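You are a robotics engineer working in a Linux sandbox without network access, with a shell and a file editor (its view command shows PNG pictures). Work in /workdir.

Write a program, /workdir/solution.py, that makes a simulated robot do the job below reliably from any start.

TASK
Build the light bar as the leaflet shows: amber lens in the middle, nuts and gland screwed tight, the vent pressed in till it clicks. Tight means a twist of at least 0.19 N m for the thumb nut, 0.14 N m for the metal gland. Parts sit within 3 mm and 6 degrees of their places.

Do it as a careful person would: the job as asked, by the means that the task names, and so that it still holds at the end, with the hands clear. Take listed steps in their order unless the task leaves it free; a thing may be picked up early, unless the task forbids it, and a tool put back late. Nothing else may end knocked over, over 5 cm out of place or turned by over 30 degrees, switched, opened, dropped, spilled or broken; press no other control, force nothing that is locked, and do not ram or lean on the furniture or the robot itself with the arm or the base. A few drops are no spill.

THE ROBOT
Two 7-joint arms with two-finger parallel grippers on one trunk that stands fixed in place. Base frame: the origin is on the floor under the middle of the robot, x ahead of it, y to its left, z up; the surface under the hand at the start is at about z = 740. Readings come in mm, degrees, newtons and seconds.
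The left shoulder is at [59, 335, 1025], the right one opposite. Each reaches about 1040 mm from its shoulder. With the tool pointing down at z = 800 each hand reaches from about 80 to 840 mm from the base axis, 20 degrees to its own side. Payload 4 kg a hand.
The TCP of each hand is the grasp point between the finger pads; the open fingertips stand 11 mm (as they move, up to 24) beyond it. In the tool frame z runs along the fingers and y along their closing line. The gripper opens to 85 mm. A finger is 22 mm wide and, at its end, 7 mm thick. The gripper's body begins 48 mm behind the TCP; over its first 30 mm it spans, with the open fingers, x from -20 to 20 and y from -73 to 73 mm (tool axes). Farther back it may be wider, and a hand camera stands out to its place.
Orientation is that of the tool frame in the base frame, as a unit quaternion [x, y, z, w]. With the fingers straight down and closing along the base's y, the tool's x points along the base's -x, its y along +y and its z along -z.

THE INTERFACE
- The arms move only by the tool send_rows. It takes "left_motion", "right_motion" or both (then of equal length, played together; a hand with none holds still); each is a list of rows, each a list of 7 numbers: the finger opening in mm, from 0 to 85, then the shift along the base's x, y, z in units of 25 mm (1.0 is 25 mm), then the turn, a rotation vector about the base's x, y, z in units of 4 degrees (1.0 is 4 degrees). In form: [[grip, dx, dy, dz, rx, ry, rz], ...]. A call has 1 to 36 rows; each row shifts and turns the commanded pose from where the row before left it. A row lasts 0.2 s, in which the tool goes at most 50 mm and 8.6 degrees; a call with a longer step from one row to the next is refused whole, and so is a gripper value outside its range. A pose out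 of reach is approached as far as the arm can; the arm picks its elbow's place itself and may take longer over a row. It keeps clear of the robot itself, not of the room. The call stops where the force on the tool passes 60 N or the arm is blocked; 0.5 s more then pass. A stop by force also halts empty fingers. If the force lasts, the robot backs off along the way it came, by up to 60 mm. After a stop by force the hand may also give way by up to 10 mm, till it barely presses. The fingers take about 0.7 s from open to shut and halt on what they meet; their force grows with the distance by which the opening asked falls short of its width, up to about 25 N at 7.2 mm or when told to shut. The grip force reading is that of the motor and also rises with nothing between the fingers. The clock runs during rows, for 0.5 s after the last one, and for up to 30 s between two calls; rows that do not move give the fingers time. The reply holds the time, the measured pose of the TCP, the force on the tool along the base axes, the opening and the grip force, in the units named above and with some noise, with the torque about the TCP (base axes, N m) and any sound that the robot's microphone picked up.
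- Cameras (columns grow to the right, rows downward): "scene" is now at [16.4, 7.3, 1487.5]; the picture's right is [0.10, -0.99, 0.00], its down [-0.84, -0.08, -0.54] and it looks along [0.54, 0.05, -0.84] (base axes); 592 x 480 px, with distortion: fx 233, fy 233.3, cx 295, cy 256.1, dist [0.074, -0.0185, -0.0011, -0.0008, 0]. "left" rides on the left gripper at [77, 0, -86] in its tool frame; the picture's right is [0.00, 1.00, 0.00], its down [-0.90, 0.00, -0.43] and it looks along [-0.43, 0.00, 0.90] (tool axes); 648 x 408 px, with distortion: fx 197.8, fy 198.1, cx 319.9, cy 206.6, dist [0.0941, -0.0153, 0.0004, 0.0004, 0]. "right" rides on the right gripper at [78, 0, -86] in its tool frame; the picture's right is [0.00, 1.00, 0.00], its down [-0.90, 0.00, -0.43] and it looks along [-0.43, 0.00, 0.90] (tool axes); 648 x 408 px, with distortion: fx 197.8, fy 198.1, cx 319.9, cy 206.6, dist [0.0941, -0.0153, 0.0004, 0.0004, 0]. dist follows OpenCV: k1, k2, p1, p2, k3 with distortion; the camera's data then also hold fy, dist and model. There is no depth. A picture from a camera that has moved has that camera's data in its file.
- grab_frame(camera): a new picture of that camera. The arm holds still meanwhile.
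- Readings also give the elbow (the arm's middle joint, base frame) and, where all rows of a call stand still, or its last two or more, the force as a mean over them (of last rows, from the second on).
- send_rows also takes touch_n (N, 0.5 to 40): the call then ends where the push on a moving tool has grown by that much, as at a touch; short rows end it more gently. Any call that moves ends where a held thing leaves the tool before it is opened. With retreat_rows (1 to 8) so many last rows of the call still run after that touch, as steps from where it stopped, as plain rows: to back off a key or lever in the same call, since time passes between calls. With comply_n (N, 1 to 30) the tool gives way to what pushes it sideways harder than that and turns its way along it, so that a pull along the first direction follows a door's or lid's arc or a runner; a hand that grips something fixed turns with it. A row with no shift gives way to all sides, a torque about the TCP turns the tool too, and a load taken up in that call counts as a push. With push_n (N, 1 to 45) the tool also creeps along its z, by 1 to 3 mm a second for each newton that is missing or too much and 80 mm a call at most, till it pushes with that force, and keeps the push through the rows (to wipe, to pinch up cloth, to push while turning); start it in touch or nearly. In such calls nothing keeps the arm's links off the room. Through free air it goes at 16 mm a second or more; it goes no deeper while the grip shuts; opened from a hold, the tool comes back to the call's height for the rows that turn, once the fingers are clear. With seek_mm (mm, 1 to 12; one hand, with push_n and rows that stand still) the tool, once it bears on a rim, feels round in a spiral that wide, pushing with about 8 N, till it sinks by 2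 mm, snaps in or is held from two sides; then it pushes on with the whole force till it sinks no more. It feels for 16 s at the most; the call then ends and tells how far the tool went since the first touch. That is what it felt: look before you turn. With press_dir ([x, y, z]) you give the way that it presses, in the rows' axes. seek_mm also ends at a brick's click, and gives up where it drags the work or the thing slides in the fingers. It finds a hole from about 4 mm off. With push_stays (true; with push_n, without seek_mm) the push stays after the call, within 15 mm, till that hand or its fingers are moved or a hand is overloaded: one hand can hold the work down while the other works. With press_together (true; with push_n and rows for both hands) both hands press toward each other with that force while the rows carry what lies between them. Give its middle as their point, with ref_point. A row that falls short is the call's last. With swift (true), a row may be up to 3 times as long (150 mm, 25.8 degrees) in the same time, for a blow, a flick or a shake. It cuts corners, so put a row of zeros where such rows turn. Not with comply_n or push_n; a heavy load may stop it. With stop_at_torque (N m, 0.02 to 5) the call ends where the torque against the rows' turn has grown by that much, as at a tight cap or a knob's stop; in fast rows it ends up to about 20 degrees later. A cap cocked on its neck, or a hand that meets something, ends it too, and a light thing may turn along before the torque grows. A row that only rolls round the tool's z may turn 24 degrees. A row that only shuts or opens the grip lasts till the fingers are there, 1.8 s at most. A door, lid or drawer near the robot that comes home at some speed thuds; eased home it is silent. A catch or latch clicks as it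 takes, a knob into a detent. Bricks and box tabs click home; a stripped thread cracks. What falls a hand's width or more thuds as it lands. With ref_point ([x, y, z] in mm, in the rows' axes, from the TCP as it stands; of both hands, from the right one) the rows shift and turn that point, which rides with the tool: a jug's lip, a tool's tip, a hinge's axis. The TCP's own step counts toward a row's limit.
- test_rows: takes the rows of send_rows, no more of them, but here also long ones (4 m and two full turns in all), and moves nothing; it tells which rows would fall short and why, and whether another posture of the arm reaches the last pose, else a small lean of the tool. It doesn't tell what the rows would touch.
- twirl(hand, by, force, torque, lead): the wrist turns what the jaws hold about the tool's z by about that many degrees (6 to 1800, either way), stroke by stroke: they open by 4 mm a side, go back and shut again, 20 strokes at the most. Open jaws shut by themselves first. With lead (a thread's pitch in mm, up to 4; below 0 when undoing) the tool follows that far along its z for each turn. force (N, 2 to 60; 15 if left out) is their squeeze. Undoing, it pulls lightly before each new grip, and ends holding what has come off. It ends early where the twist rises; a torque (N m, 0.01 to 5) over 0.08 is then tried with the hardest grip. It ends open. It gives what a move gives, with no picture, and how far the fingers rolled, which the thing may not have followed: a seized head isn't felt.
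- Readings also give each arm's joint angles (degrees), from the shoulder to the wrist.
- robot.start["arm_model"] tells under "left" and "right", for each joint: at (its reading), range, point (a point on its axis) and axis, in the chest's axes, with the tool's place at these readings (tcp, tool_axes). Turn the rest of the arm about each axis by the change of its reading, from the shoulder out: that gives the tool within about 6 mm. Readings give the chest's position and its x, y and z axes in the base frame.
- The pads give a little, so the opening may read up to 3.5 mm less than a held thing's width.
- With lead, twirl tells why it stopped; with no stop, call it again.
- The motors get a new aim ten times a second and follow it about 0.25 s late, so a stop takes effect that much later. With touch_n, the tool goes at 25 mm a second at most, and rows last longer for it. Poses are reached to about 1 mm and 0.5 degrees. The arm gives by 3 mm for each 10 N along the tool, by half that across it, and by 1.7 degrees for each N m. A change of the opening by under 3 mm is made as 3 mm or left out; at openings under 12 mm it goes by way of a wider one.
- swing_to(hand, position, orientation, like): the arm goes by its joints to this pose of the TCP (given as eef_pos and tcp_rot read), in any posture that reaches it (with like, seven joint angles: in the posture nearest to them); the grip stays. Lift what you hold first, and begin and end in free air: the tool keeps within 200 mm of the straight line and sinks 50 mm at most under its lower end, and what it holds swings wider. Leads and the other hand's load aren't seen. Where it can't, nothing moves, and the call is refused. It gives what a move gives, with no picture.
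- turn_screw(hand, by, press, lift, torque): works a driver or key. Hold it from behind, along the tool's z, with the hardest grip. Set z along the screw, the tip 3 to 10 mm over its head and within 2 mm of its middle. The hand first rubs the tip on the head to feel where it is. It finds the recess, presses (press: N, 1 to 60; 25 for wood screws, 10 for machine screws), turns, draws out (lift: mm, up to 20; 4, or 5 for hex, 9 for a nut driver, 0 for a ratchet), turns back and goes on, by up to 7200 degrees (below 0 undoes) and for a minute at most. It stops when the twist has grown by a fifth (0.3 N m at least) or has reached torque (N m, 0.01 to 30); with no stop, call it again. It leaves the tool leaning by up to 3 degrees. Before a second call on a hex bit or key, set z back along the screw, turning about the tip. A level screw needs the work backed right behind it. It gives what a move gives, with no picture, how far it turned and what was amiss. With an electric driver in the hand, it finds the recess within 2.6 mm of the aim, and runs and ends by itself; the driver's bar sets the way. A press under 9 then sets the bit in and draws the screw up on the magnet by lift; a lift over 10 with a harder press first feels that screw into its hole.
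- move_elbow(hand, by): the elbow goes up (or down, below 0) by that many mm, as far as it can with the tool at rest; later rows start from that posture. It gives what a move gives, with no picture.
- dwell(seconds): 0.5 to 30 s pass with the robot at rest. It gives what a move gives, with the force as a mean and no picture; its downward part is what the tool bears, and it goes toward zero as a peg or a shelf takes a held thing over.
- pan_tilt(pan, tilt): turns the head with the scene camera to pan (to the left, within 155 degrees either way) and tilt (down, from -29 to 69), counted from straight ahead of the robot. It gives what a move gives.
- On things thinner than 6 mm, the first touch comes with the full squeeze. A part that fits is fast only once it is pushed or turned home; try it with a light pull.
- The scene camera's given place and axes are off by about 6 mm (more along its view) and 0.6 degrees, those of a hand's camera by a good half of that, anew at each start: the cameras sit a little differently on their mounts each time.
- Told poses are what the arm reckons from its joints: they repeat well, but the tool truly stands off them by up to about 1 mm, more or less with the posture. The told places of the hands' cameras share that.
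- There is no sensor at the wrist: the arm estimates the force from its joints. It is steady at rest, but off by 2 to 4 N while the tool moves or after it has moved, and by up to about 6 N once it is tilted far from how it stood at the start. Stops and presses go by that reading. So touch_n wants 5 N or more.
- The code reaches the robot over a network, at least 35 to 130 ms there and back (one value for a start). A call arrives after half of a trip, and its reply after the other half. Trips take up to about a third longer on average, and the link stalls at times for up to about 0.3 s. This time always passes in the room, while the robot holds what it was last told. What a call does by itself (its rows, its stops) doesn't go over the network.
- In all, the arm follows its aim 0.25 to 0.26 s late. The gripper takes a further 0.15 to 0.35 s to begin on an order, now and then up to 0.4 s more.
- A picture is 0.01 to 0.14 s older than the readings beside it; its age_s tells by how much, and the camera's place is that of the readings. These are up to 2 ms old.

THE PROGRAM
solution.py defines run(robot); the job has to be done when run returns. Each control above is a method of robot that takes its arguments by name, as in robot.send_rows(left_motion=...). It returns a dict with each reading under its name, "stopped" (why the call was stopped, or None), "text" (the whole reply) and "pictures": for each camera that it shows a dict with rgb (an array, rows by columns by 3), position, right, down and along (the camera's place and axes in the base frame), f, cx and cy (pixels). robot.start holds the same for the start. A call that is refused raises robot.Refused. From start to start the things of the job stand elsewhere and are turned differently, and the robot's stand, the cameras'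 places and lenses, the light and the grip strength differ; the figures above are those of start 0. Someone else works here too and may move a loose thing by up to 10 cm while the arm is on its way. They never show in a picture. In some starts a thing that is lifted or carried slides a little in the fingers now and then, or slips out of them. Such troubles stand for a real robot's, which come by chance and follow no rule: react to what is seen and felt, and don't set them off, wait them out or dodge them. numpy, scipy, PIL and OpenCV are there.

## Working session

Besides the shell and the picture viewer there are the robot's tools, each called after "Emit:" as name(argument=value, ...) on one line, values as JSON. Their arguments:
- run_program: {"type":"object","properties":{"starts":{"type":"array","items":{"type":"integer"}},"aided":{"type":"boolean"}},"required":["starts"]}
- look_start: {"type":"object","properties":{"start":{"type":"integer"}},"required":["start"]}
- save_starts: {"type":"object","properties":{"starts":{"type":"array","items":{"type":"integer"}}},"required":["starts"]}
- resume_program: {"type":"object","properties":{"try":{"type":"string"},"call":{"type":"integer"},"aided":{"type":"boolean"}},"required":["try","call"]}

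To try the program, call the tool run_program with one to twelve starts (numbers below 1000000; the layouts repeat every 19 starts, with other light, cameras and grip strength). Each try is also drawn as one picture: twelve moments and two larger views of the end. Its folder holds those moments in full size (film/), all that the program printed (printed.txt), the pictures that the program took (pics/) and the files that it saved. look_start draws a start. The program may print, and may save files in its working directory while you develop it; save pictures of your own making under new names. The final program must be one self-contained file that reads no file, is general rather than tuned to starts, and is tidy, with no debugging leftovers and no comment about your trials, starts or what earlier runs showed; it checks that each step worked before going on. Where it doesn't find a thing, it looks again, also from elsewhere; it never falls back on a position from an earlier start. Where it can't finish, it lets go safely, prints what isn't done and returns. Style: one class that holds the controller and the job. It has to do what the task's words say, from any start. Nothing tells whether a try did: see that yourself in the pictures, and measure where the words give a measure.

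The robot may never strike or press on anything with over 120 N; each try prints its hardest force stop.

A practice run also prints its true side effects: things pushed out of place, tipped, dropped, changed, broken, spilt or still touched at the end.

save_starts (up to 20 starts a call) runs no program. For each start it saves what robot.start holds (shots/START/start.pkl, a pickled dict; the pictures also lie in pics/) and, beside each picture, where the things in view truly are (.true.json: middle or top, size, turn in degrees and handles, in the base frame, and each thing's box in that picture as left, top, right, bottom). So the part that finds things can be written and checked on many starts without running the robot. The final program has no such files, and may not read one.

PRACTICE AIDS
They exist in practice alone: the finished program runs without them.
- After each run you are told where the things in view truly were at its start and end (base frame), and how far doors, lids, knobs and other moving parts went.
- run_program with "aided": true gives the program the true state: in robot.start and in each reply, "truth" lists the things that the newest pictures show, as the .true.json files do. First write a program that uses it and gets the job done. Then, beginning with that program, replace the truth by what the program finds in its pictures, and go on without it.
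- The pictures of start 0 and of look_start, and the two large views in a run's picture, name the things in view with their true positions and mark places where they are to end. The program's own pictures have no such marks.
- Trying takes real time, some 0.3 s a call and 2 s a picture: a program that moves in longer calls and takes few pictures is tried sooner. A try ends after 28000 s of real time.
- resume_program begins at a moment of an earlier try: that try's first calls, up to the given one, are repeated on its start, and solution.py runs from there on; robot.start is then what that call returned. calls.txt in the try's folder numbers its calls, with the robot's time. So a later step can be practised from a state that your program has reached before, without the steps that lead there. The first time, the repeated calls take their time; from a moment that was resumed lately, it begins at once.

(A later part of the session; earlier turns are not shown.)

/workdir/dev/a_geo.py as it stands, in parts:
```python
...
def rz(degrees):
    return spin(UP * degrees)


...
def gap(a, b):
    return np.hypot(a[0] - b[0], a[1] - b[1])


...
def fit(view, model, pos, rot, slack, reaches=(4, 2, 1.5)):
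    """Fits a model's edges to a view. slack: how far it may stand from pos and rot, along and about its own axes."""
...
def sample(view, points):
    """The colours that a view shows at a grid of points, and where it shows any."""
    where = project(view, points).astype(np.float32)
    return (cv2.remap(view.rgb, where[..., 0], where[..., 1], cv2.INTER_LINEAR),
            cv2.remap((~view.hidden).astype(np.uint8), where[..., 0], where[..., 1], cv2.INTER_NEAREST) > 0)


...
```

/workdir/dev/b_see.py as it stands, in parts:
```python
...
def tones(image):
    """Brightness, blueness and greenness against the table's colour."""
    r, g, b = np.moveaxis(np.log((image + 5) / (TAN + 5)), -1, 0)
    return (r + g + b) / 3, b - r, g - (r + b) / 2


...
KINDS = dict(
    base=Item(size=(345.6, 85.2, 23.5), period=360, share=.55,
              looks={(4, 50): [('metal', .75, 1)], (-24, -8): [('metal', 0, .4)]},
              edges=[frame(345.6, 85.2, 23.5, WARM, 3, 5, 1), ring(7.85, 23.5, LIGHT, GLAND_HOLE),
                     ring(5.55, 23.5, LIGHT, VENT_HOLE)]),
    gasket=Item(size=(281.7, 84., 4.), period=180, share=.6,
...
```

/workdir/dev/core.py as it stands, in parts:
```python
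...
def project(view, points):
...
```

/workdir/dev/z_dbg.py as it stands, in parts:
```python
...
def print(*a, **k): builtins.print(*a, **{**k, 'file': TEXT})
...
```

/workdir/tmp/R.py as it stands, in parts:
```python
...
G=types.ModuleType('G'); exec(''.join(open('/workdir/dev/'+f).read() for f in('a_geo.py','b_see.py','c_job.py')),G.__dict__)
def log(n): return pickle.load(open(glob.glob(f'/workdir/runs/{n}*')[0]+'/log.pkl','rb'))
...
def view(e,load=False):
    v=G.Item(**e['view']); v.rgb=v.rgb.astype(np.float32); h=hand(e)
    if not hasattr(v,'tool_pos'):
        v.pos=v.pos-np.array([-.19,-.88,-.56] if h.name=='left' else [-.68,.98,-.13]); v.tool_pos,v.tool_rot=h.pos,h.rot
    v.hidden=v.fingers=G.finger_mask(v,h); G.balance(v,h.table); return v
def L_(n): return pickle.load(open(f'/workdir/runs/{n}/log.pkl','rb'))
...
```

Emit:
run_program(starts=[12,2,9,100,1,5], aided=true)

```text
start 12: the program ran to its end; ended at 1431 s after 569 calls; force stops 0; side effects: none; picture: runs/051_start12/film.png
truly, at the start (base frame, mm): finned lamp base middle [516.0, 51.0, 759.0], turned -90.0 degrees; potted driver middle [522.0, 380.0, 751.0], turned -168.0 degrees; led module middle [355.0, 540.0, 744.0], turned 95.0 degrees; reflector cup middle [554.0, 454.0, 752.0], turned -94.0 degrees; flood lens middle [451.0, 347.0, 749.0], turned 128.0 degrees; led module middle [440.0, 412.0, 744.0], turned -13.0 degrees; reflector cup middle [625.0, 448.0, 752.0], turned 10.0 degrees; amber lens middle [371.0, 374.0, 749.0], turned 57.0 degrees; led module middle [363.0, 273.0, 744.0], turned -129.0 degrees; reflector cup middle [435.0, 491.0, 752.0], turned 104.0 degrees; flood lens middle [649.0, 241.0, 749.0], turned 73.0 degrees; lamp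 gasket middle [395.0, 50.0, 754.0], turned -90.0 degrees; lamp hood middle [661.0, 40.0, 761.0], turned 93.0 degrees; thumb nut middle [443.0, -199.0, 749.0], turned 123.0 degrees; thumb nut middle [322.0, -59.0, 749.0], turned -59.0 degrees; thumb nut middle [625.0, -156.0, 749.0], turned 107.0 degrees
truly, at the end (base frame, mm): finned lamp base middle [516.0, 51.0, 759.0], turned -91.0 degrees; potted driver middle [522.0, 380.0, 751.0], turned -168.0 degrees; led module middle [355.0, 540.0, 744.0], turned 95.0 degrees; reflector cup middle [554.0, 454.0, 752.0], turned -94.0 degrees; flood lens middle [451.0, 347.0, 749.0], turned 128.0 degrees; led module middle [440.0, 412.0, 744.0], turned -13.0 degrees; reflector cup middle [625.0, 448.0, 752.0], turned 10.0 degrees; amber lens middle [371.0, 374.0, 749.0], turned 57.0 degrees; led module middle [363.0, 273.0, 744.0], turned -129.0 degrees; reflector cup middle [435.0, 491.0, 752.0], turned 104.0 degrees; flood lens middle [649.0, 241.0, 749.0], turned 73.0 degrees; lamp gasket middle [517.0, 82.0, 766.0], turned -91.0 degrees; lamp hood middle [517.0, 82.0, 789.0], turned 89.0 degrees; thumb nut middle [546.0, 207.0, 782.0], turned 164.0 degrees; thumb nut middle [487.0, -42.0, 782.0], turned 28.0 degrees; thumb nut middle [490.0, 208.0, 782.0], turned -132.0 degrees
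1 setbacks; The light bar is built.

start 2: the program ran to its end; ended at 1226 s after 496 calls; force stops 0; side effects: lb nut2 is still touched; picture: runs/051_start2/film.png
truly, at the start (base frame, mm): finned lamp base middle [573.0, -106.0, 759.0], turned -84.0 degrees; potted driver middle [681.0, 202.0, 751.0], turned 68.0 degrees; led module middle [466.0, 363.0, 744.0], turned 151.0 degrees; reflector cup middle [648.0, 128.0, 752.0], turned 37.0 degrees; flood lens middle [676.0, 340.0, 749.0], turned 177.0 degrees; led module middle [421.0, 210.0, 744.0], turned -113.0 degrees; reflector cup middle [754.0, 157.0, 752.0], turned 43.0 degrees; amber lens middle [492.0, 179.0, 749.0], turned -171.0 degrees; led module middle [469.0, 291.0, 744.0], turned 180.0 degrees; reflector cup middle [378.0, 85.0, 752.0], turned -93.0 degrees; flood lens middle [579.0, 128.0, 749.0], turned 87.0 degrees; lamp gasket middle [425.0, -137.0, 754.0], turned -92.0 degrees; lamp hood middle [695.0, -107.0, 761.0], turned -90.0 degrees; thumb nut middle [507.0, -538.0, 749.0], turned 108.0 degrees; thumb nut middle [393.0, -433.0, 749.0], turned 88.0 degrees; thumb nut middle [444.0, -353.0, 749.0], turned 142.0 degrees
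truly, at the end (base frame, mm): finned lamp base middle [570.0, -106.0, 759.0], turned -85.0 degrees; potted driver middle [681.0, 202.0, 751.0], turned 68.0 degrees; led module middle [466.0, 363.0, 744.0], turned 151.0 degrees; reflector cup middle [648.0, 128.0, 752.0], turned 37.0 degrees; flood lens middle [676.0, 340.0, 749.0], turned 177.0 degrees; led module middle [421.0, 210.0, 744.0], turned -113.0 degrees; reflector cup middle [754.0, 157.0, 752.0], turned 43.0 degrees; amber lens middle [492.0, 179.0, 749.0], turned -171.0 degrees; led module middle [469.0, 291.0, 744.0], turned 180.0 degrees; reflector cup middle [378.0, 85.0, 752.0], turned -93.0 degrees; flood lens middle [579.0, 128.0, 749.0], turned 87.0 degrees; lamp gasket middle [567.0, -75.0, 766.0], turned -85.0 degrees; lamp hood middle [567.0, -74.0, 789.0], turned -85.0 degrees; thumb nut middle [544.0, 81.0, 752.0], turned 60.0 degrees; thumb nut middle [606.0, -197.0, 782.0], turned 46.0 degrees; thumb nut middle [528.0, 47.0, 782.0], turned -79.0 degrees
5 setbacks; RuntimeError: enough

start 9: the program ran to its end; ended at 1983 s after 980 calls; force stops 0; side effects: none; picture: runs/051_start9/film.png
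truly, at the start (base frame, mm): finned lamp base middle [595.0, 71.0, 759.0], turned -89.0 degrees; potted driver middle [677.0, 499.0, 751.0], turned -60.0 degrees; led module middle [473.0, 313.0, 744.0], turned 179.0 degrees; reflector cup middle [839.0, 318.0, 752.0], turned 91.0 degrees; flood lens middle [507.0, 487.0, 749.0], turned 82.0 degrees; led module middle [668.0, 373.0, 744.0], turned 140.0 degrees; reflector cup middle [400.0, 373.0, 752.0], turned 85.0 degrees; amber lens middle [662.0, 605.0, 749.0], turned -100.0 degrees; led module middle [479.0, 387.0, 744.0], turned -150.0 degrees; reflector cup middle [542.0, 555.0, 752.0], turned 14.0 degrees; flood lens middle [563.0, 330.0, 749.0], turned 62.0 degrees; lamp gasket middle [466.0, 88.0, 754.0], turned -87.0 degrees; lamp hood middle [715.0, 136.0, 761.0], turned -89.0 degrees; thumb nut middle [424.0, -167.0, 749.0], turned 57.0 degrees; thumb nut middle [733.0, -146.0, 749.0], turned -171.0 degrees; thumb nut middle [685.0, -84.0, 749.0], turned 34.0 degrees
truly, at the end (base frame, mm): finned lamp base middle [592.0, 66.0, 759.0], turned -89.0 degrees; potted driver middle [677.0, 499.0, 751.0], turned -60.0 degrees; led module middle [473.0, 313.0, 744.0], turned 179.0 degrees; reflector cup middle [839.0, 318.0, 752.0], turned 91.0 degrees; flood lens middle [507.0, 487.0, 749.0], turned 82.0 degrees; led module middle [668.0, 373.0, 744.0], turned 140.0 degrees; reflector cup middle [400.0, 373.0, 752.0], turned 85.0 degrees; amber lens middle [662.0, 605.0, 749.0], turned -100.0 degrees; led module middle [479.0, 387.0, 744.0], turned -150.0 degrees; reflector cup middle [542.0, 555.0, 752.0], turned 14.0 degrees; flood lens middle [563.0, 330.0, 749.0], turned 62.0 degrees; lamp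 gasket middle [591.0, 96.0, 766.0], turned -89.0 degrees; lamp hood middle [592.0, 96.0, 789.0], turned -89.0 degrees; thumb nut middle [622.0, -28.0, 782.0], turned 155.0 degrees; thumb nut middle [561.0, 221.0, 782.0], turned -169.0 degrees; thumb nut middle [602.0, 213.0, 784.0], turned -116.0 degrees
4 setbacks; RuntimeError: enough

start 100: the program ran to its end; ended at 1139 s after 458 calls; force stops 0; side effects: none; picture: runs/051_start100/film.png
truly, at the start (base frame, mm): finned lamp base middle [613.0, 21.0, 759.0], turned -92.0 degrees; potted driver middle [698.0, 276.0, 751.0], turned -107.0 degrees; led module middle [559.0, 346.0, 744.0], turned 169.0 degrees; reflector cup middle [805.0, 274.0, 752.0], turned 1.0 degrees; flood lens middle [562.0, 497.0, 749.0], turned -116.0 degrees; led module middle [458.0, 413.0, 744.0], turned -130.0 degrees; reflector cup middle [546.0, 268.0, 752.0], turned 89.0 degrees; amber lens middle [727.0, 444.0, 749.0], turned 13.0 degrees; led module middle [898.0, 194.0, 744.0], turned -158.0 degrees; reflector cup middle [457.0, 180.0, 752.0], turned 104.0 degrees; flood lens middle [633.0, 247.0, 749.0], turned -85.0 degrees; lamp gasket middle [494.0, -4.0, 754.0], turned -94.0 degrees; lamp hood middle [727.0, 26.0, 761.0], turned -93.0 degrees; thumb nut middle [763.0, -172.0, 749.0], turned 158.0 degrees; thumb nut middle [446.0, -227.0, 749.0], turned -25.0 degrees; thumb nut middle [755.0, -253.0, 749.0], turned -62.0 degrees
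truly, at the end (base frame, mm): finned lamp base middle [613.0, 25.0, 759.0], turned -92.0 degrees; potted driver middle [698.0, 276.0, 751.0], turned -107.0 degrees; led module middle [559.0, 346.0, 744.0], turned 169.0 degrees; reflector cup middle [805.0, 274.0, 752.0], turned 1.0 degrees; flood lens middle [562.0, 497.0, 749.0], turned -116.0 degrees; led module middle [458.0, 413.0, 744.0], turned -130.0 degrees; reflector cup middle [546.0, 268.0, 752.0], turned 89.0 degrees; amber lens middle [727.0, 444.0, 749.0], turned 13.0 degrees; led module middle [898.0, 194.0, 744.0], turned -158.0 degrees; reflector cup middle [457.0, 180.0, 752.0], turned 104.0 degrees; flood lens middle [633.0, 247.0, 749.0], turned -85.0 degrees; lamp gasket middle [614.0, 56.0, 766.0], turned -93.0 degrees; lamp hood middle [614.0, 56.0, 789.0], turned -93.0 degrees; thumb nut middle [648.0, 179.0, 782.0], turned -8.0 degrees; thumb nut middle [637.0, -71.0, 782.0], turned 70.0 degrees; thumb nut middle [581.0, -68.0, 782.0], turned 25.0 degrees
0 setbacks; The light bar is built.

start 1: the program ran to its end; ended at 1119 s after 453 calls; force stops 0; side effects: none; picture: runs/051_start1/film.png
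truly, at the start (base frame, mm): finned lamp base middle [514.0, -127.0, 759.0], turned -87.0 degrees; potted driver middle [462.0, 346.0, 751.0], turned 51.0 degrees; led module middle [407.0, 222.0, 744.0], turned -4.0 degrees; reflector cup middle [568.0, 207.0, 752.0], turned 96.0 degrees; flood lens middle [677.0, 226.0, 749.0], turned -121.0 degrees; led module middle [445.0, 126.0, 744.0], turned -180.0 degrees; reflector cup middle [637.0, 41.0, 752.0], turned 87.0 degrees; amber lens middle [495.0, 231.0, 749.0], turned 41.0 degrees; led module middle [364.0, 142.0, 744.0], turned -47.0 degrees; reflector cup middle [345.0, 305.0, 752.0], turned -13.0 degrees; flood lens middle [623.0, 136.0, 749.0], turned 79.0 degrees; lamp gasket middle [389.0, -68.0, 754.0], turned -87.0 degrees; lamp hood middle [646.0, -220.0, 761.0], turned -89.0 degrees; thumb nut middle [382.0, -331.0, 749.0], turned -141.0 degrees; thumb nut middle [486.0, -478.0, 749.0], turned 0.0 degrees; thumb nut middle [393.0, -471.0, 749.0], turned 167.0 degrees
truly, at the end (base frame, mm): finned lamp base middle [513.0, -122.0, 759.0], turned -87.0 degrees; potted driver middle [462.0, 346.0, 751.0], turned 51.0 degrees; led module middle [407.0, 222.0, 744.0], turned -4.0 degrees; reflector cup middle [568.0, 207.0, 752.0], turned 96.0 degrees; flood lens middle [677.0, 226.0, 749.0], turned -121.0 degrees; led module middle [445.0, 126.0, 744.0], turned -180.0 degrees; reflector cup middle [637.0, 41.0, 752.0], turned 87.0 degrees; amber lens middle [495.0, 231.0, 749.0], turned 41.0 degrees; led module middle [364.0, 142.0, 744.0], turned -47.0 degrees; reflector cup middle [345.0, 305.0, 752.0], turned -13.0 degrees; flood lens middle [623.0, 136.0, 749.0], turned 79.0 degrees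; lamp gasket middle [511.0, -91.0, 766.0], turned -87.0 degrees; lamp hood middle [511.0, -91.0, 789.0], turned -87.0 degrees; thumb nut middle [533.0, 36.0, 782.0], turned -124.0 degrees; thumb nut middle [477.0, 33.0, 782.0], turned 156.0 degrees; thumb nut middle [546.0, -214.0, 782.0], turned 133.0 degrees
1 setbacks; The light bar is built.

start 5: the program ran to its end; ended at 1105 s after 459 calls; force stops 0; side effects: none; picture: runs/051_start5/film.png
truly, at the start (base frame, mm): finned lamp base middle [613.0, 21.0, 759.0], turned -92.0 degrees; potted driver middle [698.0, 276.0, 751.0], turned -107.0 degrees; led module middle [560.0, 346.0, 744.0], turned 169.0 degrees; reflector cup middle [805.0, 274.0, 752.0], turned 1.0 degrees; flood lens middle [562.0, 497.0, 749.0], turned -116.0 degrees; led module middle [458.0, 413.0, 744.0], turned -130.0 degrees; reflector cup middle [546.0, 268.0, 752.0], turned 89.0 degrees; amber lens middle [727.0, 444.0, 749.0], turned 13.0 degrees; led module middle [898.0, 193.0, 744.0], turned -158.0 degrees; reflector cup middle [457.0, 180.0, 752.0], turned 104.0 degrees; flood lens middle [633.0, 247.0, 749.0], turned -85.0 degrees; lamp gasket middle [494.0, -4.0, 754.0], turned -94.0 degrees; lamp hood middle [727.0, 26.0, 761.0], turned -93.0 degrees; thumb nut middle [763.0, -172.0, 749.0], turned 158.0 degrees; thumb nut middle [446.0, -227.0, 749.0], turned -25.0 degrees; thumb nut middle [755.0, -253.0, 749.0], turned -62.0 degrees
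truly, at the end (base frame, mm): finned lamp base middle [615.0, 24.0, 759.0], turned -93.0 degrees; potted driver middle [698.0, 276.0, 751.0], turned -107.0 degrees; led module middle [560.0, 346.0, 744.0], turned 169.0 degrees; reflector cup middle [805.0, 274.0, 752.0], turned 1.0 degrees; flood lens middle [562.0, 497.0, 749.0], turned -116.0 degrees; led module middle [458.0, 413.0, 744.0], turned -130.0 degrees; reflector cup middle [546.0, 268.0, 752.0], turned 89.0 degrees; amber lens middle [727.0, 444.0, 749.0], turned 13.0 degrees; led module middle [898.0, 193.0, 744.0], turned -158.0 degrees; reflector cup middle [457.0, 180.0, 752.0], turned 104.0 degrees; flood lens middle [633.0, 247.0, 749.0], turned -85.0 degrees; lamp gasket middle [616.0, 55.0, 766.0], turned -93.0 degrees; lamp hood middle [617.0, 55.0, 789.0], turned -93.0 degrees; thumb nut middle [650.0, 179.0, 782.0], turned -101.0 degrees; thumb nut middle [638.0, -71.0, 782.0], turned 85.0 degrees; thumb nut middle [583.0, -69.0, 782.0], turned 17.0 degrees
0 setbacks; The light bar is built.
```

```bash
cd /workdir && cp tmp/final_045.py solution.py; for d in runs/051_start*; do echo "== $d"; awk '/STEP nut/{on=1} on' $d/dev.txt | grep -E "inject|seat \(|Setback|confirm|STEP (nut|gland)|base (l|r)" | sed 's/ err .*//; s/base \(left\|right\)/B/' | tr -s ' ' | cut -c1-90 | tr '\n' ';' | sed 's/STEP/\nSTEP/g' | cut -c1-1000; echo; done
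```

```text
== runs/051_start1

STEP nut [93.65 28. ] 242; [39 take:held] [40 locate] B [ 513.8 -127.4 740.5] -86.53 0.97 239; seat (0, 0) -0.5; [42 place] [43 shows] confirm [-0.3 0.2] 0.62; [44 locate] B [ 513.6 -126.6 740.4] -86.56 0.98 242;
STEP nut [-156.05 -28. ] 429; [47 take:held] [48 locate] B [ 514.1 -126.3 740.7] -86.64 0.95 200; inject [-2.38 0.6 0. ]; seat (0, 0) -0.5; [50 place] [51 shows] confirm [-1.4 0.5] 0.95; [52 locate] B [ 513.5 -125.9 740.6] -86.57 0.92 196;
STEP nut [ 93.65 -28. ] 628; [55 take:held] [56 locate] B [ 512.6 -126.2 740.5] -86.28 0.97 239; seat (0, 0) -0.5; [58 place] [59 shows] confirm [-0.5 0.6] 0.71; [60 locate] B [ 513.3 -126.1 740.6] -86.09 0.96 236;
STEP nut [-156.05 28. ] 822; [63 take:held] [64 locate] B [ 512.9 -126.5 740.4] -86.33 0.89 182; inject [1.94 2.1 0. ]; seat (0, 0) 0.3; [66 place] [67 shows] confirm [0.3 1.5] 0.19; [68 shows] confirm [0.4 0. ] 0.14; [69 take:held]Setback: the nut is not in its place; [73 take:held] [74 locate] B [ 513.2 -124.3 740.2] -86.76 0.9 197; seat (0, 0) -0.3; [76 place] [77 shows] confirm [0.3 0.2] 0.77; [78 locate] B [ 513.6 -122.2 740.2] -86.75 0.87 188;

== runs/051_start100

STEP nut [93.65 28. ] 248; [40 take:held] [41 locate] B [613. 19.6 739.2] -92.13 0.96 232; inject [-2.23 0.93 0. ]; seat (0, 0) 1.7; [43 place] [44 shows] confirm [0.1 1. ] 0.48; [45 locate] B [612.2 19.6 739.3] -92.0 0.95 228;
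STEP nut [-156.05 -28. ] 445; [52 take:held] [53 locate] B [614.2 20.8 740.8] -92.03 0.91 211; inject [-2.43 -1.75 0. ]; seat (0, 0) -1.0; [55 place] [56 shows] confirm [-1.5 -0.3] 0.91; [57 locate] B [614. 23.6 740.7] -92.24 0.91 214;
STEP nut [ 93.65 -28. ] 678; [60 take:held] [61 locate] B [612. 22.6 739.3] -92.26 0.95 228; seat (0, 0) -0.7; [63 place] [64 shows] confirm [ 0.2 -0. ] 0.71; [65 locate] B [611.9 22.8 739.4] -92.34 0.93 225;
STEP nut [-156.05 28. ] 876; [72 take:held] [73 locate] B [614. 23.7 740.5] -92.32 0.82 192; seat (0, 0) -0.1; [75 place] [76 shows] confirm [-0.8 0.6] 0.68; [77 locate] B [614.3 23.7 740.5] -92.52 0.8 188;

== runs/051_start12

STEP nut [93.65 28. ] 244; [39 take:held] [40 locate] B [516.3 50.7 739.9] -90.17 0.96 236; inject [-2.21 0.79 0. ]; seat (0, 0) -0.8; [42 place] [43 shows] confirm [0.9 0.6] 0.26; [44 shows] confirm [0.1 0.4] 0.3; [45 locate] B [515.8 50.5 739.7] -90.38 0.93 229;
STEP nut [-156.05 -28. ] 448; [48 take:held] [49 locate] B [515.5 50.6 740.1] -90.47 0.94 210; inject [2.84 0.44 0. ]; seat (0, 0) 0.5; [51 place] [52 shows] confirm [-0.2 0.3] 0.14; [53 shows] confirm [-0.3 1.4] 0.32; [54 locate] B [515.3 50.7 740.2] -90.49 0.96 215;Setback: the nut is not on its thread; [57 take:held] [58 locate] B [515.3 50.7 740. ] -90.48 0.95 212; seat (0, 0) -0.1; [60 place] [61 shows] confirm [-0.2 0.1] 0.91; [62 locate] B [515.7 50.7 740.1] -90.62 0.92 209;
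STEP nut [ 93.65 -28. ] 806; [69 take:held] [70 locate] B [516.1 50.6 739.8] -90.65 0.9 222; seat (0, 0) -0.1; [72 place] [73 shows] confirm [0.3 0. ] 0.74; [74 locate] B [516.3 50.4 739.9] -90.62 0.91 223;
STEP nut [-156.05 28. ] 1035; [94 take:held] [95 locate] B [515.5 50.7 740. ] -90.69 0.89 193; seat (0, 0) -0.0; [97 place] [98 shows] confirm [0. 0.5] 0.77; [99 locate] B [516.2 51. 740. ] -90.9 0.87 187;

== runs/051_start2

STEP nut [93.65 28. ] 272; [42 take:held] [43 locate] B [ 572.4 -104.8 740.5] -84.69 0.93 230; seat (0, 0) -0.4; [45 place] [46 shows] confirm [0.8 0.2] 0.74; [47 locate] B [ 571.8 -103.8 740.5] -84.72 0.93 229;
STEP nut [-156.05 -28. ] 460; [50 take:held] [51 locate] B [ 570.8 -103.8 740.7] -84.84 0.89 184; inject [-0.57 3.05 0. ]; seat (0, 0) 0.2; [53 place] [54 shows] confirm [-0. 0.5] 0.23; [55 shows] confirm [ 0.7 -0.2] 0.55; [56 locate] B [ 571. -103.6 740.5] -84.84 0.91 182;Setback: the nut is not on its thread; [59 take:held] [60 locate] B [ 570.9 -104. 740.5] -84.84 0.89 182; seat (0, 0) -0.0; [62 place] [63 shows] confirm [-0.2 0. ] 0.77; [64 locate] B [ 570.4 -103.5 740.3] -84.77 0.89 175;
STEP nut [ 93.65 -28. ] 818; [67 take:held] [68 locate] B [ 571.4 -103.8 740.3] -84.59 0.91 223; inject [ 1.07 -1.79 0. ]; seat (0, 0) 0.7; [70 place] [71 shows] confirm [ 1.1 -0.6] 0.83; [72 locate] B [ 570.6 -104.4 740.3] -84.94 0.9 222;
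STEP nut [-156.05 28. ] 1012;Setback: the left hand was stopped: stopped in row 1 (left hand): the force on the tool ch;Setback: the right hand was stopped: stopped in row 1 (right hand): the force on the tool ;Setback: the right hand fell short;

== runs/051_start5

STEP nut [93.65 28. ] 243; [40 take:held] [41 locate] B [614.8 19.2 739.8] -92.27 0.92 218; inject [-1.49 2.01 0. ]; seat (0, 0) 0.2; [43 place] [44 shows] confirm [ 0.4 -0.1] 0.25; [45 shows] confirm [-0.2 -0.3] 0.38; [46 locate] B [614.9 19.2 739.9] -92.3 0.92 220;
STEP nut [-156.05 -28. ] 438; [53 take:held] [54 locate] B [614.1 20. 741.1] -92.22 0.95 220; seat (0, 0) -0.8; [56 place] [57 shows] confirm [-0.3 0.2] 0.95; [58 locate] B [614.2 21.9 741. ] -92.32 0.93 216;
STEP nut [ 93.65 -28. ] 662; [61 take:held] [62 locate] B [615. 21.1 739.8] -92.43 0.92 219; inject [-1.58 0.5 0. ]; seat (0, 0) 2.2; [64 place] [65 shows] confirm [-1.3 0.2] 0.74; [66 locate] B [615. 21.2 739.8] -92.12 0.89 212;
STEP nut [-156.05 28. ] 852; [73 take:held] [74 locate] B [614.3 21.6 740.9] -92.05 0.87 201; inject [-0.14 1.58 0. ]; seat (0, 0) -0.5; [76 place] [77 shows] confirm [-0.8 1.4] 0.76; [78 locate] B [615.1 22.6 740.8] -92.41 0.82 191;

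== runs/051_start9

STEP nut [93.65 28. ] 229; [39 take:held] [40 locate] B [595.1 69.6 740.1] -88.95 0.96 236; inject [1.09 1.51 0. ]; seat (0, 0) -0.3; [42 place] [43 shows] confirm [1. 0.7] 0.61; [44 locate] B [595.2 69.5 740.2] -88.98 0.98 240;
STEP nut [-156.05 -28. ] 422; [51 take:held] [52 locate] B [594.3 69.8 740.4] -89.14 0.95 211; inject [ 2.48 -1.09 0. ]; seat (0, 0) 0.4; [54 place] [55 shows] confirm [ 2.4 -0.9] 0.41; [56 locate] B [593.7 66.7 740.1] -88.59 0.66 146;Setback: the nut is not on its thread; [63 take:held] [64 locate] B [593.5 62.2 740.3] -88.61 0.95 208; seat (0, 0) -0.4; [66 place] [67 shows] confirm [0.6 0.5] 0.95; [68 locate] B [592.9 64.9 740.3] -88.59 0.93 216;
STEP nut [ 93.65 -28. ] 832; [79 take:held] [80 locate] B [593.5 64.7 740. ] -88.42 0.93 228; seat (0, 0) -0.3; [82 place] [83 shows] confirm [-0. 0.4] 0.74; [84 locate] B [593.5 64.5 739.9] -88.47 0.92 227;
STEP nut [-156.05 28. ] 1096; [140 survey] [141 survey]Setback: no nut in sight; [186 survey] [187 survey] [188 survey]Setback: no nut in sight; [232 survey]Setback: no nut in sight;
```

```bash
cd /workdir && grep -l "base is not where" runs/*/dev.txt runs/*/printed.txt; grep -h -o "base \(left\|right\) .*" runs/0[34]*/dev.txt | awk '{print $(NF-1)}' | sort -n | awk '{a[NR]=$1} END{print NR, a[1],a[2],a[3],a[5],a[10],a[20],a[50],a[100],a[int(NR/2)]}'; cd tmp && cat > t6.py <<'E'
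from P import *
ims=[]
for r in ('051_start1','051_start100','051_start12','051_start2','051_start5','051_start9'):
    L=L_(r)
    for i,e in enumerate(L):
        if e['tag']=='shows' and e['kind']=='nut':
            v=view(e); bp,by=e['base']; foot=bp+G.rz(by)@e['step']
            f=G.fit(v,G.KINDS['nut'].edges,foot,G.rz(by),(2,2,0,0,0,0),(2,1.5))
            t=[t for t in e['truth'] if 'nut' in t['name'] and G.gap(t['centre'],foot)<25]
            p=G.project(v,foot+G.UP*8); im=cv2.getRectSubPix(v.rgb,(70,70),tuple(p)); im=cv2.resize(np.clip(im*1.3,0,255).astype(np.uint8)[...,::-1],None,fx=3,fy=3,interpolation=cv2.INTER_CUBIC)
            q=(G.project(v,foot-G.UP*.5)-p+35)*3; cv2.circle(im,tuple(np.int32(q)),2,(0,0,255),-1)
            cv2.putText(im,f'{r[9:]}/{i} {f.share:.2f}',(2,12),0,.45,(0,255,0),1)
            if t: cv2.putText(im,f"{G.gap(t[0]['centre'],foot):.1f} {t[0]['centre'][2]} {t[0]['tilt']}",(2,205),0,.45,(0,255,0),1)
            ims.append(im)
n=8
while len(ims)%n: ims.append(0*ims[0])
cv2.imwrite('a.png',np.vstack([np.hstack(ims[j:j+n]) for j in range(0,len(ims),n)]))
E
python3 t6.py
```

```text
runs/041_start52/dev.txt
943 0.29 0.33 0.34 0.34 0.74 0.77 0.81 0.83 0.93
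```

View /workdir/tmp/a.png

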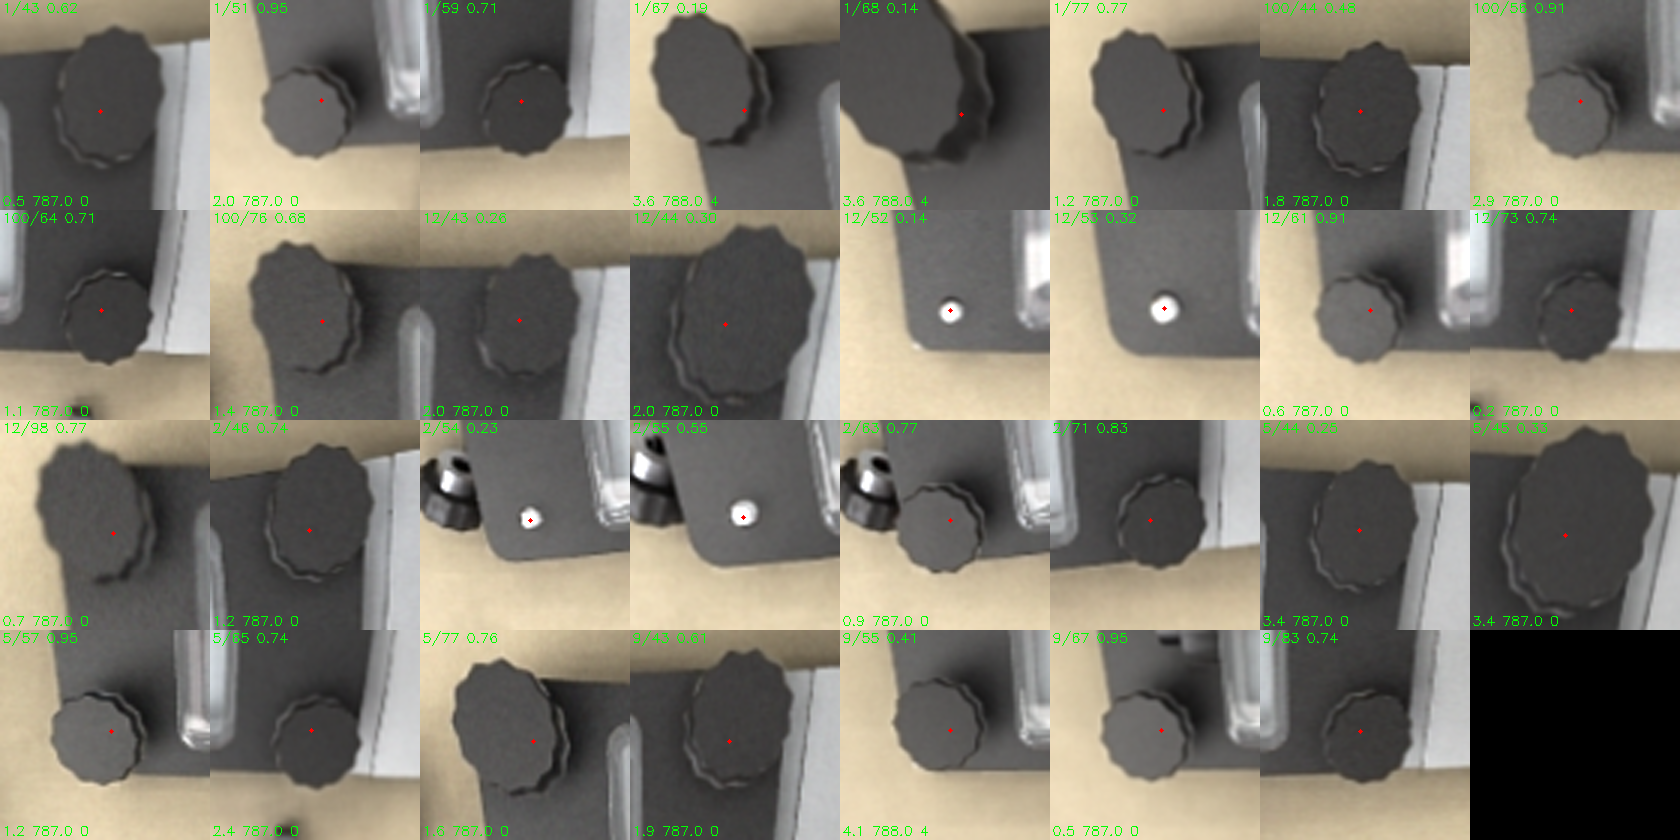

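```bash
cd /workdir && grep -n -B14 -A6 -m1 "base is not where" runs/041_start52/dev.txt | tr -s ' ' | cut -c1-200; tail -2 runs/041_start52/dev.txt; for k in nut cup; do cat runs/03[69]*/dev.txt runs/04[0-4]*/dev.txt | awk -v K=$k '/^STEP/{k=$2;n=0} /confirm/{if(k==K && n++==0) print $NF}' | sort -n | awk '{a[NR]=$1} END{printf "%d: ",NR; for(i=1;i<=24;i++) printf "%s ",a[i]; print a[int(NR/2)]}'; done;  cat runs/03[69]*/dev.txt runs/04[0-4]*/dev.txt | awk '/^STEP/{k=$2} /base (left|right)/{print $(NF-1),k}' | sort -n | head -30 | tr '\n' ' '
```

```text
186- took nut err [-0.2 0.3 0.8] width 24.4
187- [141 take:held] [142 locate] base left [657. -84.8 740.1] -86.33 0.81 163
188- drop 1.5 [143 place] drop 1.5
189-Setback: LET GO
190- [144 shows] confirm [0.9 0.5] 0.29
191- [145 shows] confirm [ 0.3 -0.3] 0.24
192- took nut err [ 0.6 -3.8 -4.9] width 23.2
193- [146 take:held] stop at [675.3 72.5 828.9] 1313 13.6
194-Setback: the left hand was stopped: stopped in row 3 (left hand): the held thing left the tool; the commanded pose is now the measured one
195- [147 shows] confirm [ 0.6 -0.7] 0.27
196- [148 shows] confirm [-0.1 -1.2] 0.48
197- [149 locate] base left [656.8 -84.3 740.1] -86.25 0.87 184
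198- [150 locate] base left [660.1 -82.6 739.8] -87.13 0.29 61
199- [151 inspect] inspect right base [657. -84. 740.] ['base'] [('base', 662.8, -95.5, 739.6, -88.0, 0.55)]
200:Setback: the base is not where it was
201- [152 locate] base left [661.5 -97.5 740.2] -87.93 0.82 176
202- stop at [684.8 58.9 820.5] 1445 35.1
203-Setback: the left hand was stopped: stopped in row 2 (left hand): the force on the tool changed by as much as was asked; the commanded pose now lies on the row's line, as far along as the tool got
204- [153 locate] base left [661.4 -97.6 740.2] -87.95 0.79 168
205- stop at [684.6 59.2 820.7] 1456 35.1
206-Setback: the left hand was stopped: stopped in row 2 (left hand): the force on the tool changed by as much as was asked; the commanded pose now lies on the row's line, as far along as the tool got
Setback: the left hand was stopped: stopped in row 2 (left hand): the force on the tool changed by as much as was asked; the commanded pose now lies on the row's line, as far along as the tool got
Not done: nut, gland, vent
136: 0.26 0.29 0.33 0.5 0.5 0.54 0.55 0.55 0.57 0.57 0.57 0.57 0.58 0.58 0.58 0.58 0.58 0.58 0.59 0.6 0.61 0.61 0.62 0.62 0.73
122: 0.12 0.25 0.27 0.31 0.35 0.35 0.37 0.37 0.37 0.39 0.39 0.39 0.41 0.41 0.43 0.43 0.43 0.45 0.45 0.45 0.45 0.45 0.47 0.47 0.51
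0.29 nut 0.33 gasket 0.34 gasket 0.34 gasket 0.34 gasket 0.34 gasket 0.35 gasket 0.35 gasket 0.74 amber 0.74 vent 0.75 nut 0.75 vent 0.75 vent 0.76 cup 0.76 vent 0.76 vent 0.76 vent 0.76 vent 0.77 nut 0.77 vent 0.77 vent 0.77 vent 0.78 driver 0.78 driver 0.78 gland 0.78 module 0.78 vent 0.78 vent 0.78 vent 0.79 flood 
```

```bash
cd /workdir && grep -l "base .* 0.3[345] " runs/0[34]*/dev.txt; cd tmp && cat > t7.py <<'E'
from P import *
import multiprocessing as mp
runs=[p.split('/')[-2] for p in sorted(glob.glob('/workdir/runs/*/log.pkl')) if int(p.split('/')[-2][:3])>=33]
print(len(runs))
def work(r):
    L=L_(r); out=[]
    for i,e in enumerate(L):
        if e['kind']=='nut' and e['tag'] in('shows','locate') and e.get('base') is not None:
            v=view(e); bp,by=e['base']; foot=bp+G.rz(by)@e['step']
            x,y=np.mgrid[-3:4,-3:4]
            img,valid=G.sample(v,foot+np.stack([x,y,0*x],-1))
            out.append((e['tag'],bool(e['hand']['load']),round(float(G.tones(img)[0].max()),2),r,i,bool(valid.all())))
    return out
with mp.Pool(2) as p: res=sum(p.map(work,runs),[])
a=sorted(o[2] for o in res if o[0]=='locate' and o[1]); print('bare',len(a),a[:15],a[len(a)//2])
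a=sorted((o[2],o[3],o[4]) for o in res if o[0]=='shows')[::-1]; print('on',len(a),a[:22],a[len(a)//2])
E
python3 t7.py
```

```text
runs/040_start44/dev.txt
9
bare 26 [0.2, 0.21, 0.25, 0.26, 0.28, 0.34, 0.34, 0.38, 0.42, 0.43, 0.49, 0.53, 0.54, 0.54, 0.55] 0.54
on 31 [(0.63, '051_start2', 55), (0.62, '051_start12', 52), (0.6, '051_start12', 53), (0.57, '051_start2', 54), (-0.55, '051_start12', 61), (-0.58, '051_start9', 67), (-0.59, '051_start5', 57), (-0.61, '051_start1', 51), (-0.62, '051_start100', 56), (-0.65, '051_start2', 63), (-0.71, '051_start9', 55), (-0.77, '051_start5', 77), (-0.79, '051_start12', 98), (-0.79, '051_start1', 77), (-0.8, '051_start100', 76), (-0.8, '051_start1', 67), (-0.82, '051_start1', 68), (-0.93, '051_start12', 44), (-0.96, '051_start12', 43), (-0.97, '051_start12', 73), (-0.97, '051_start1', 43), (-1.0, '051_start2', 46)] (-0.8, '051_start1', 67)
```

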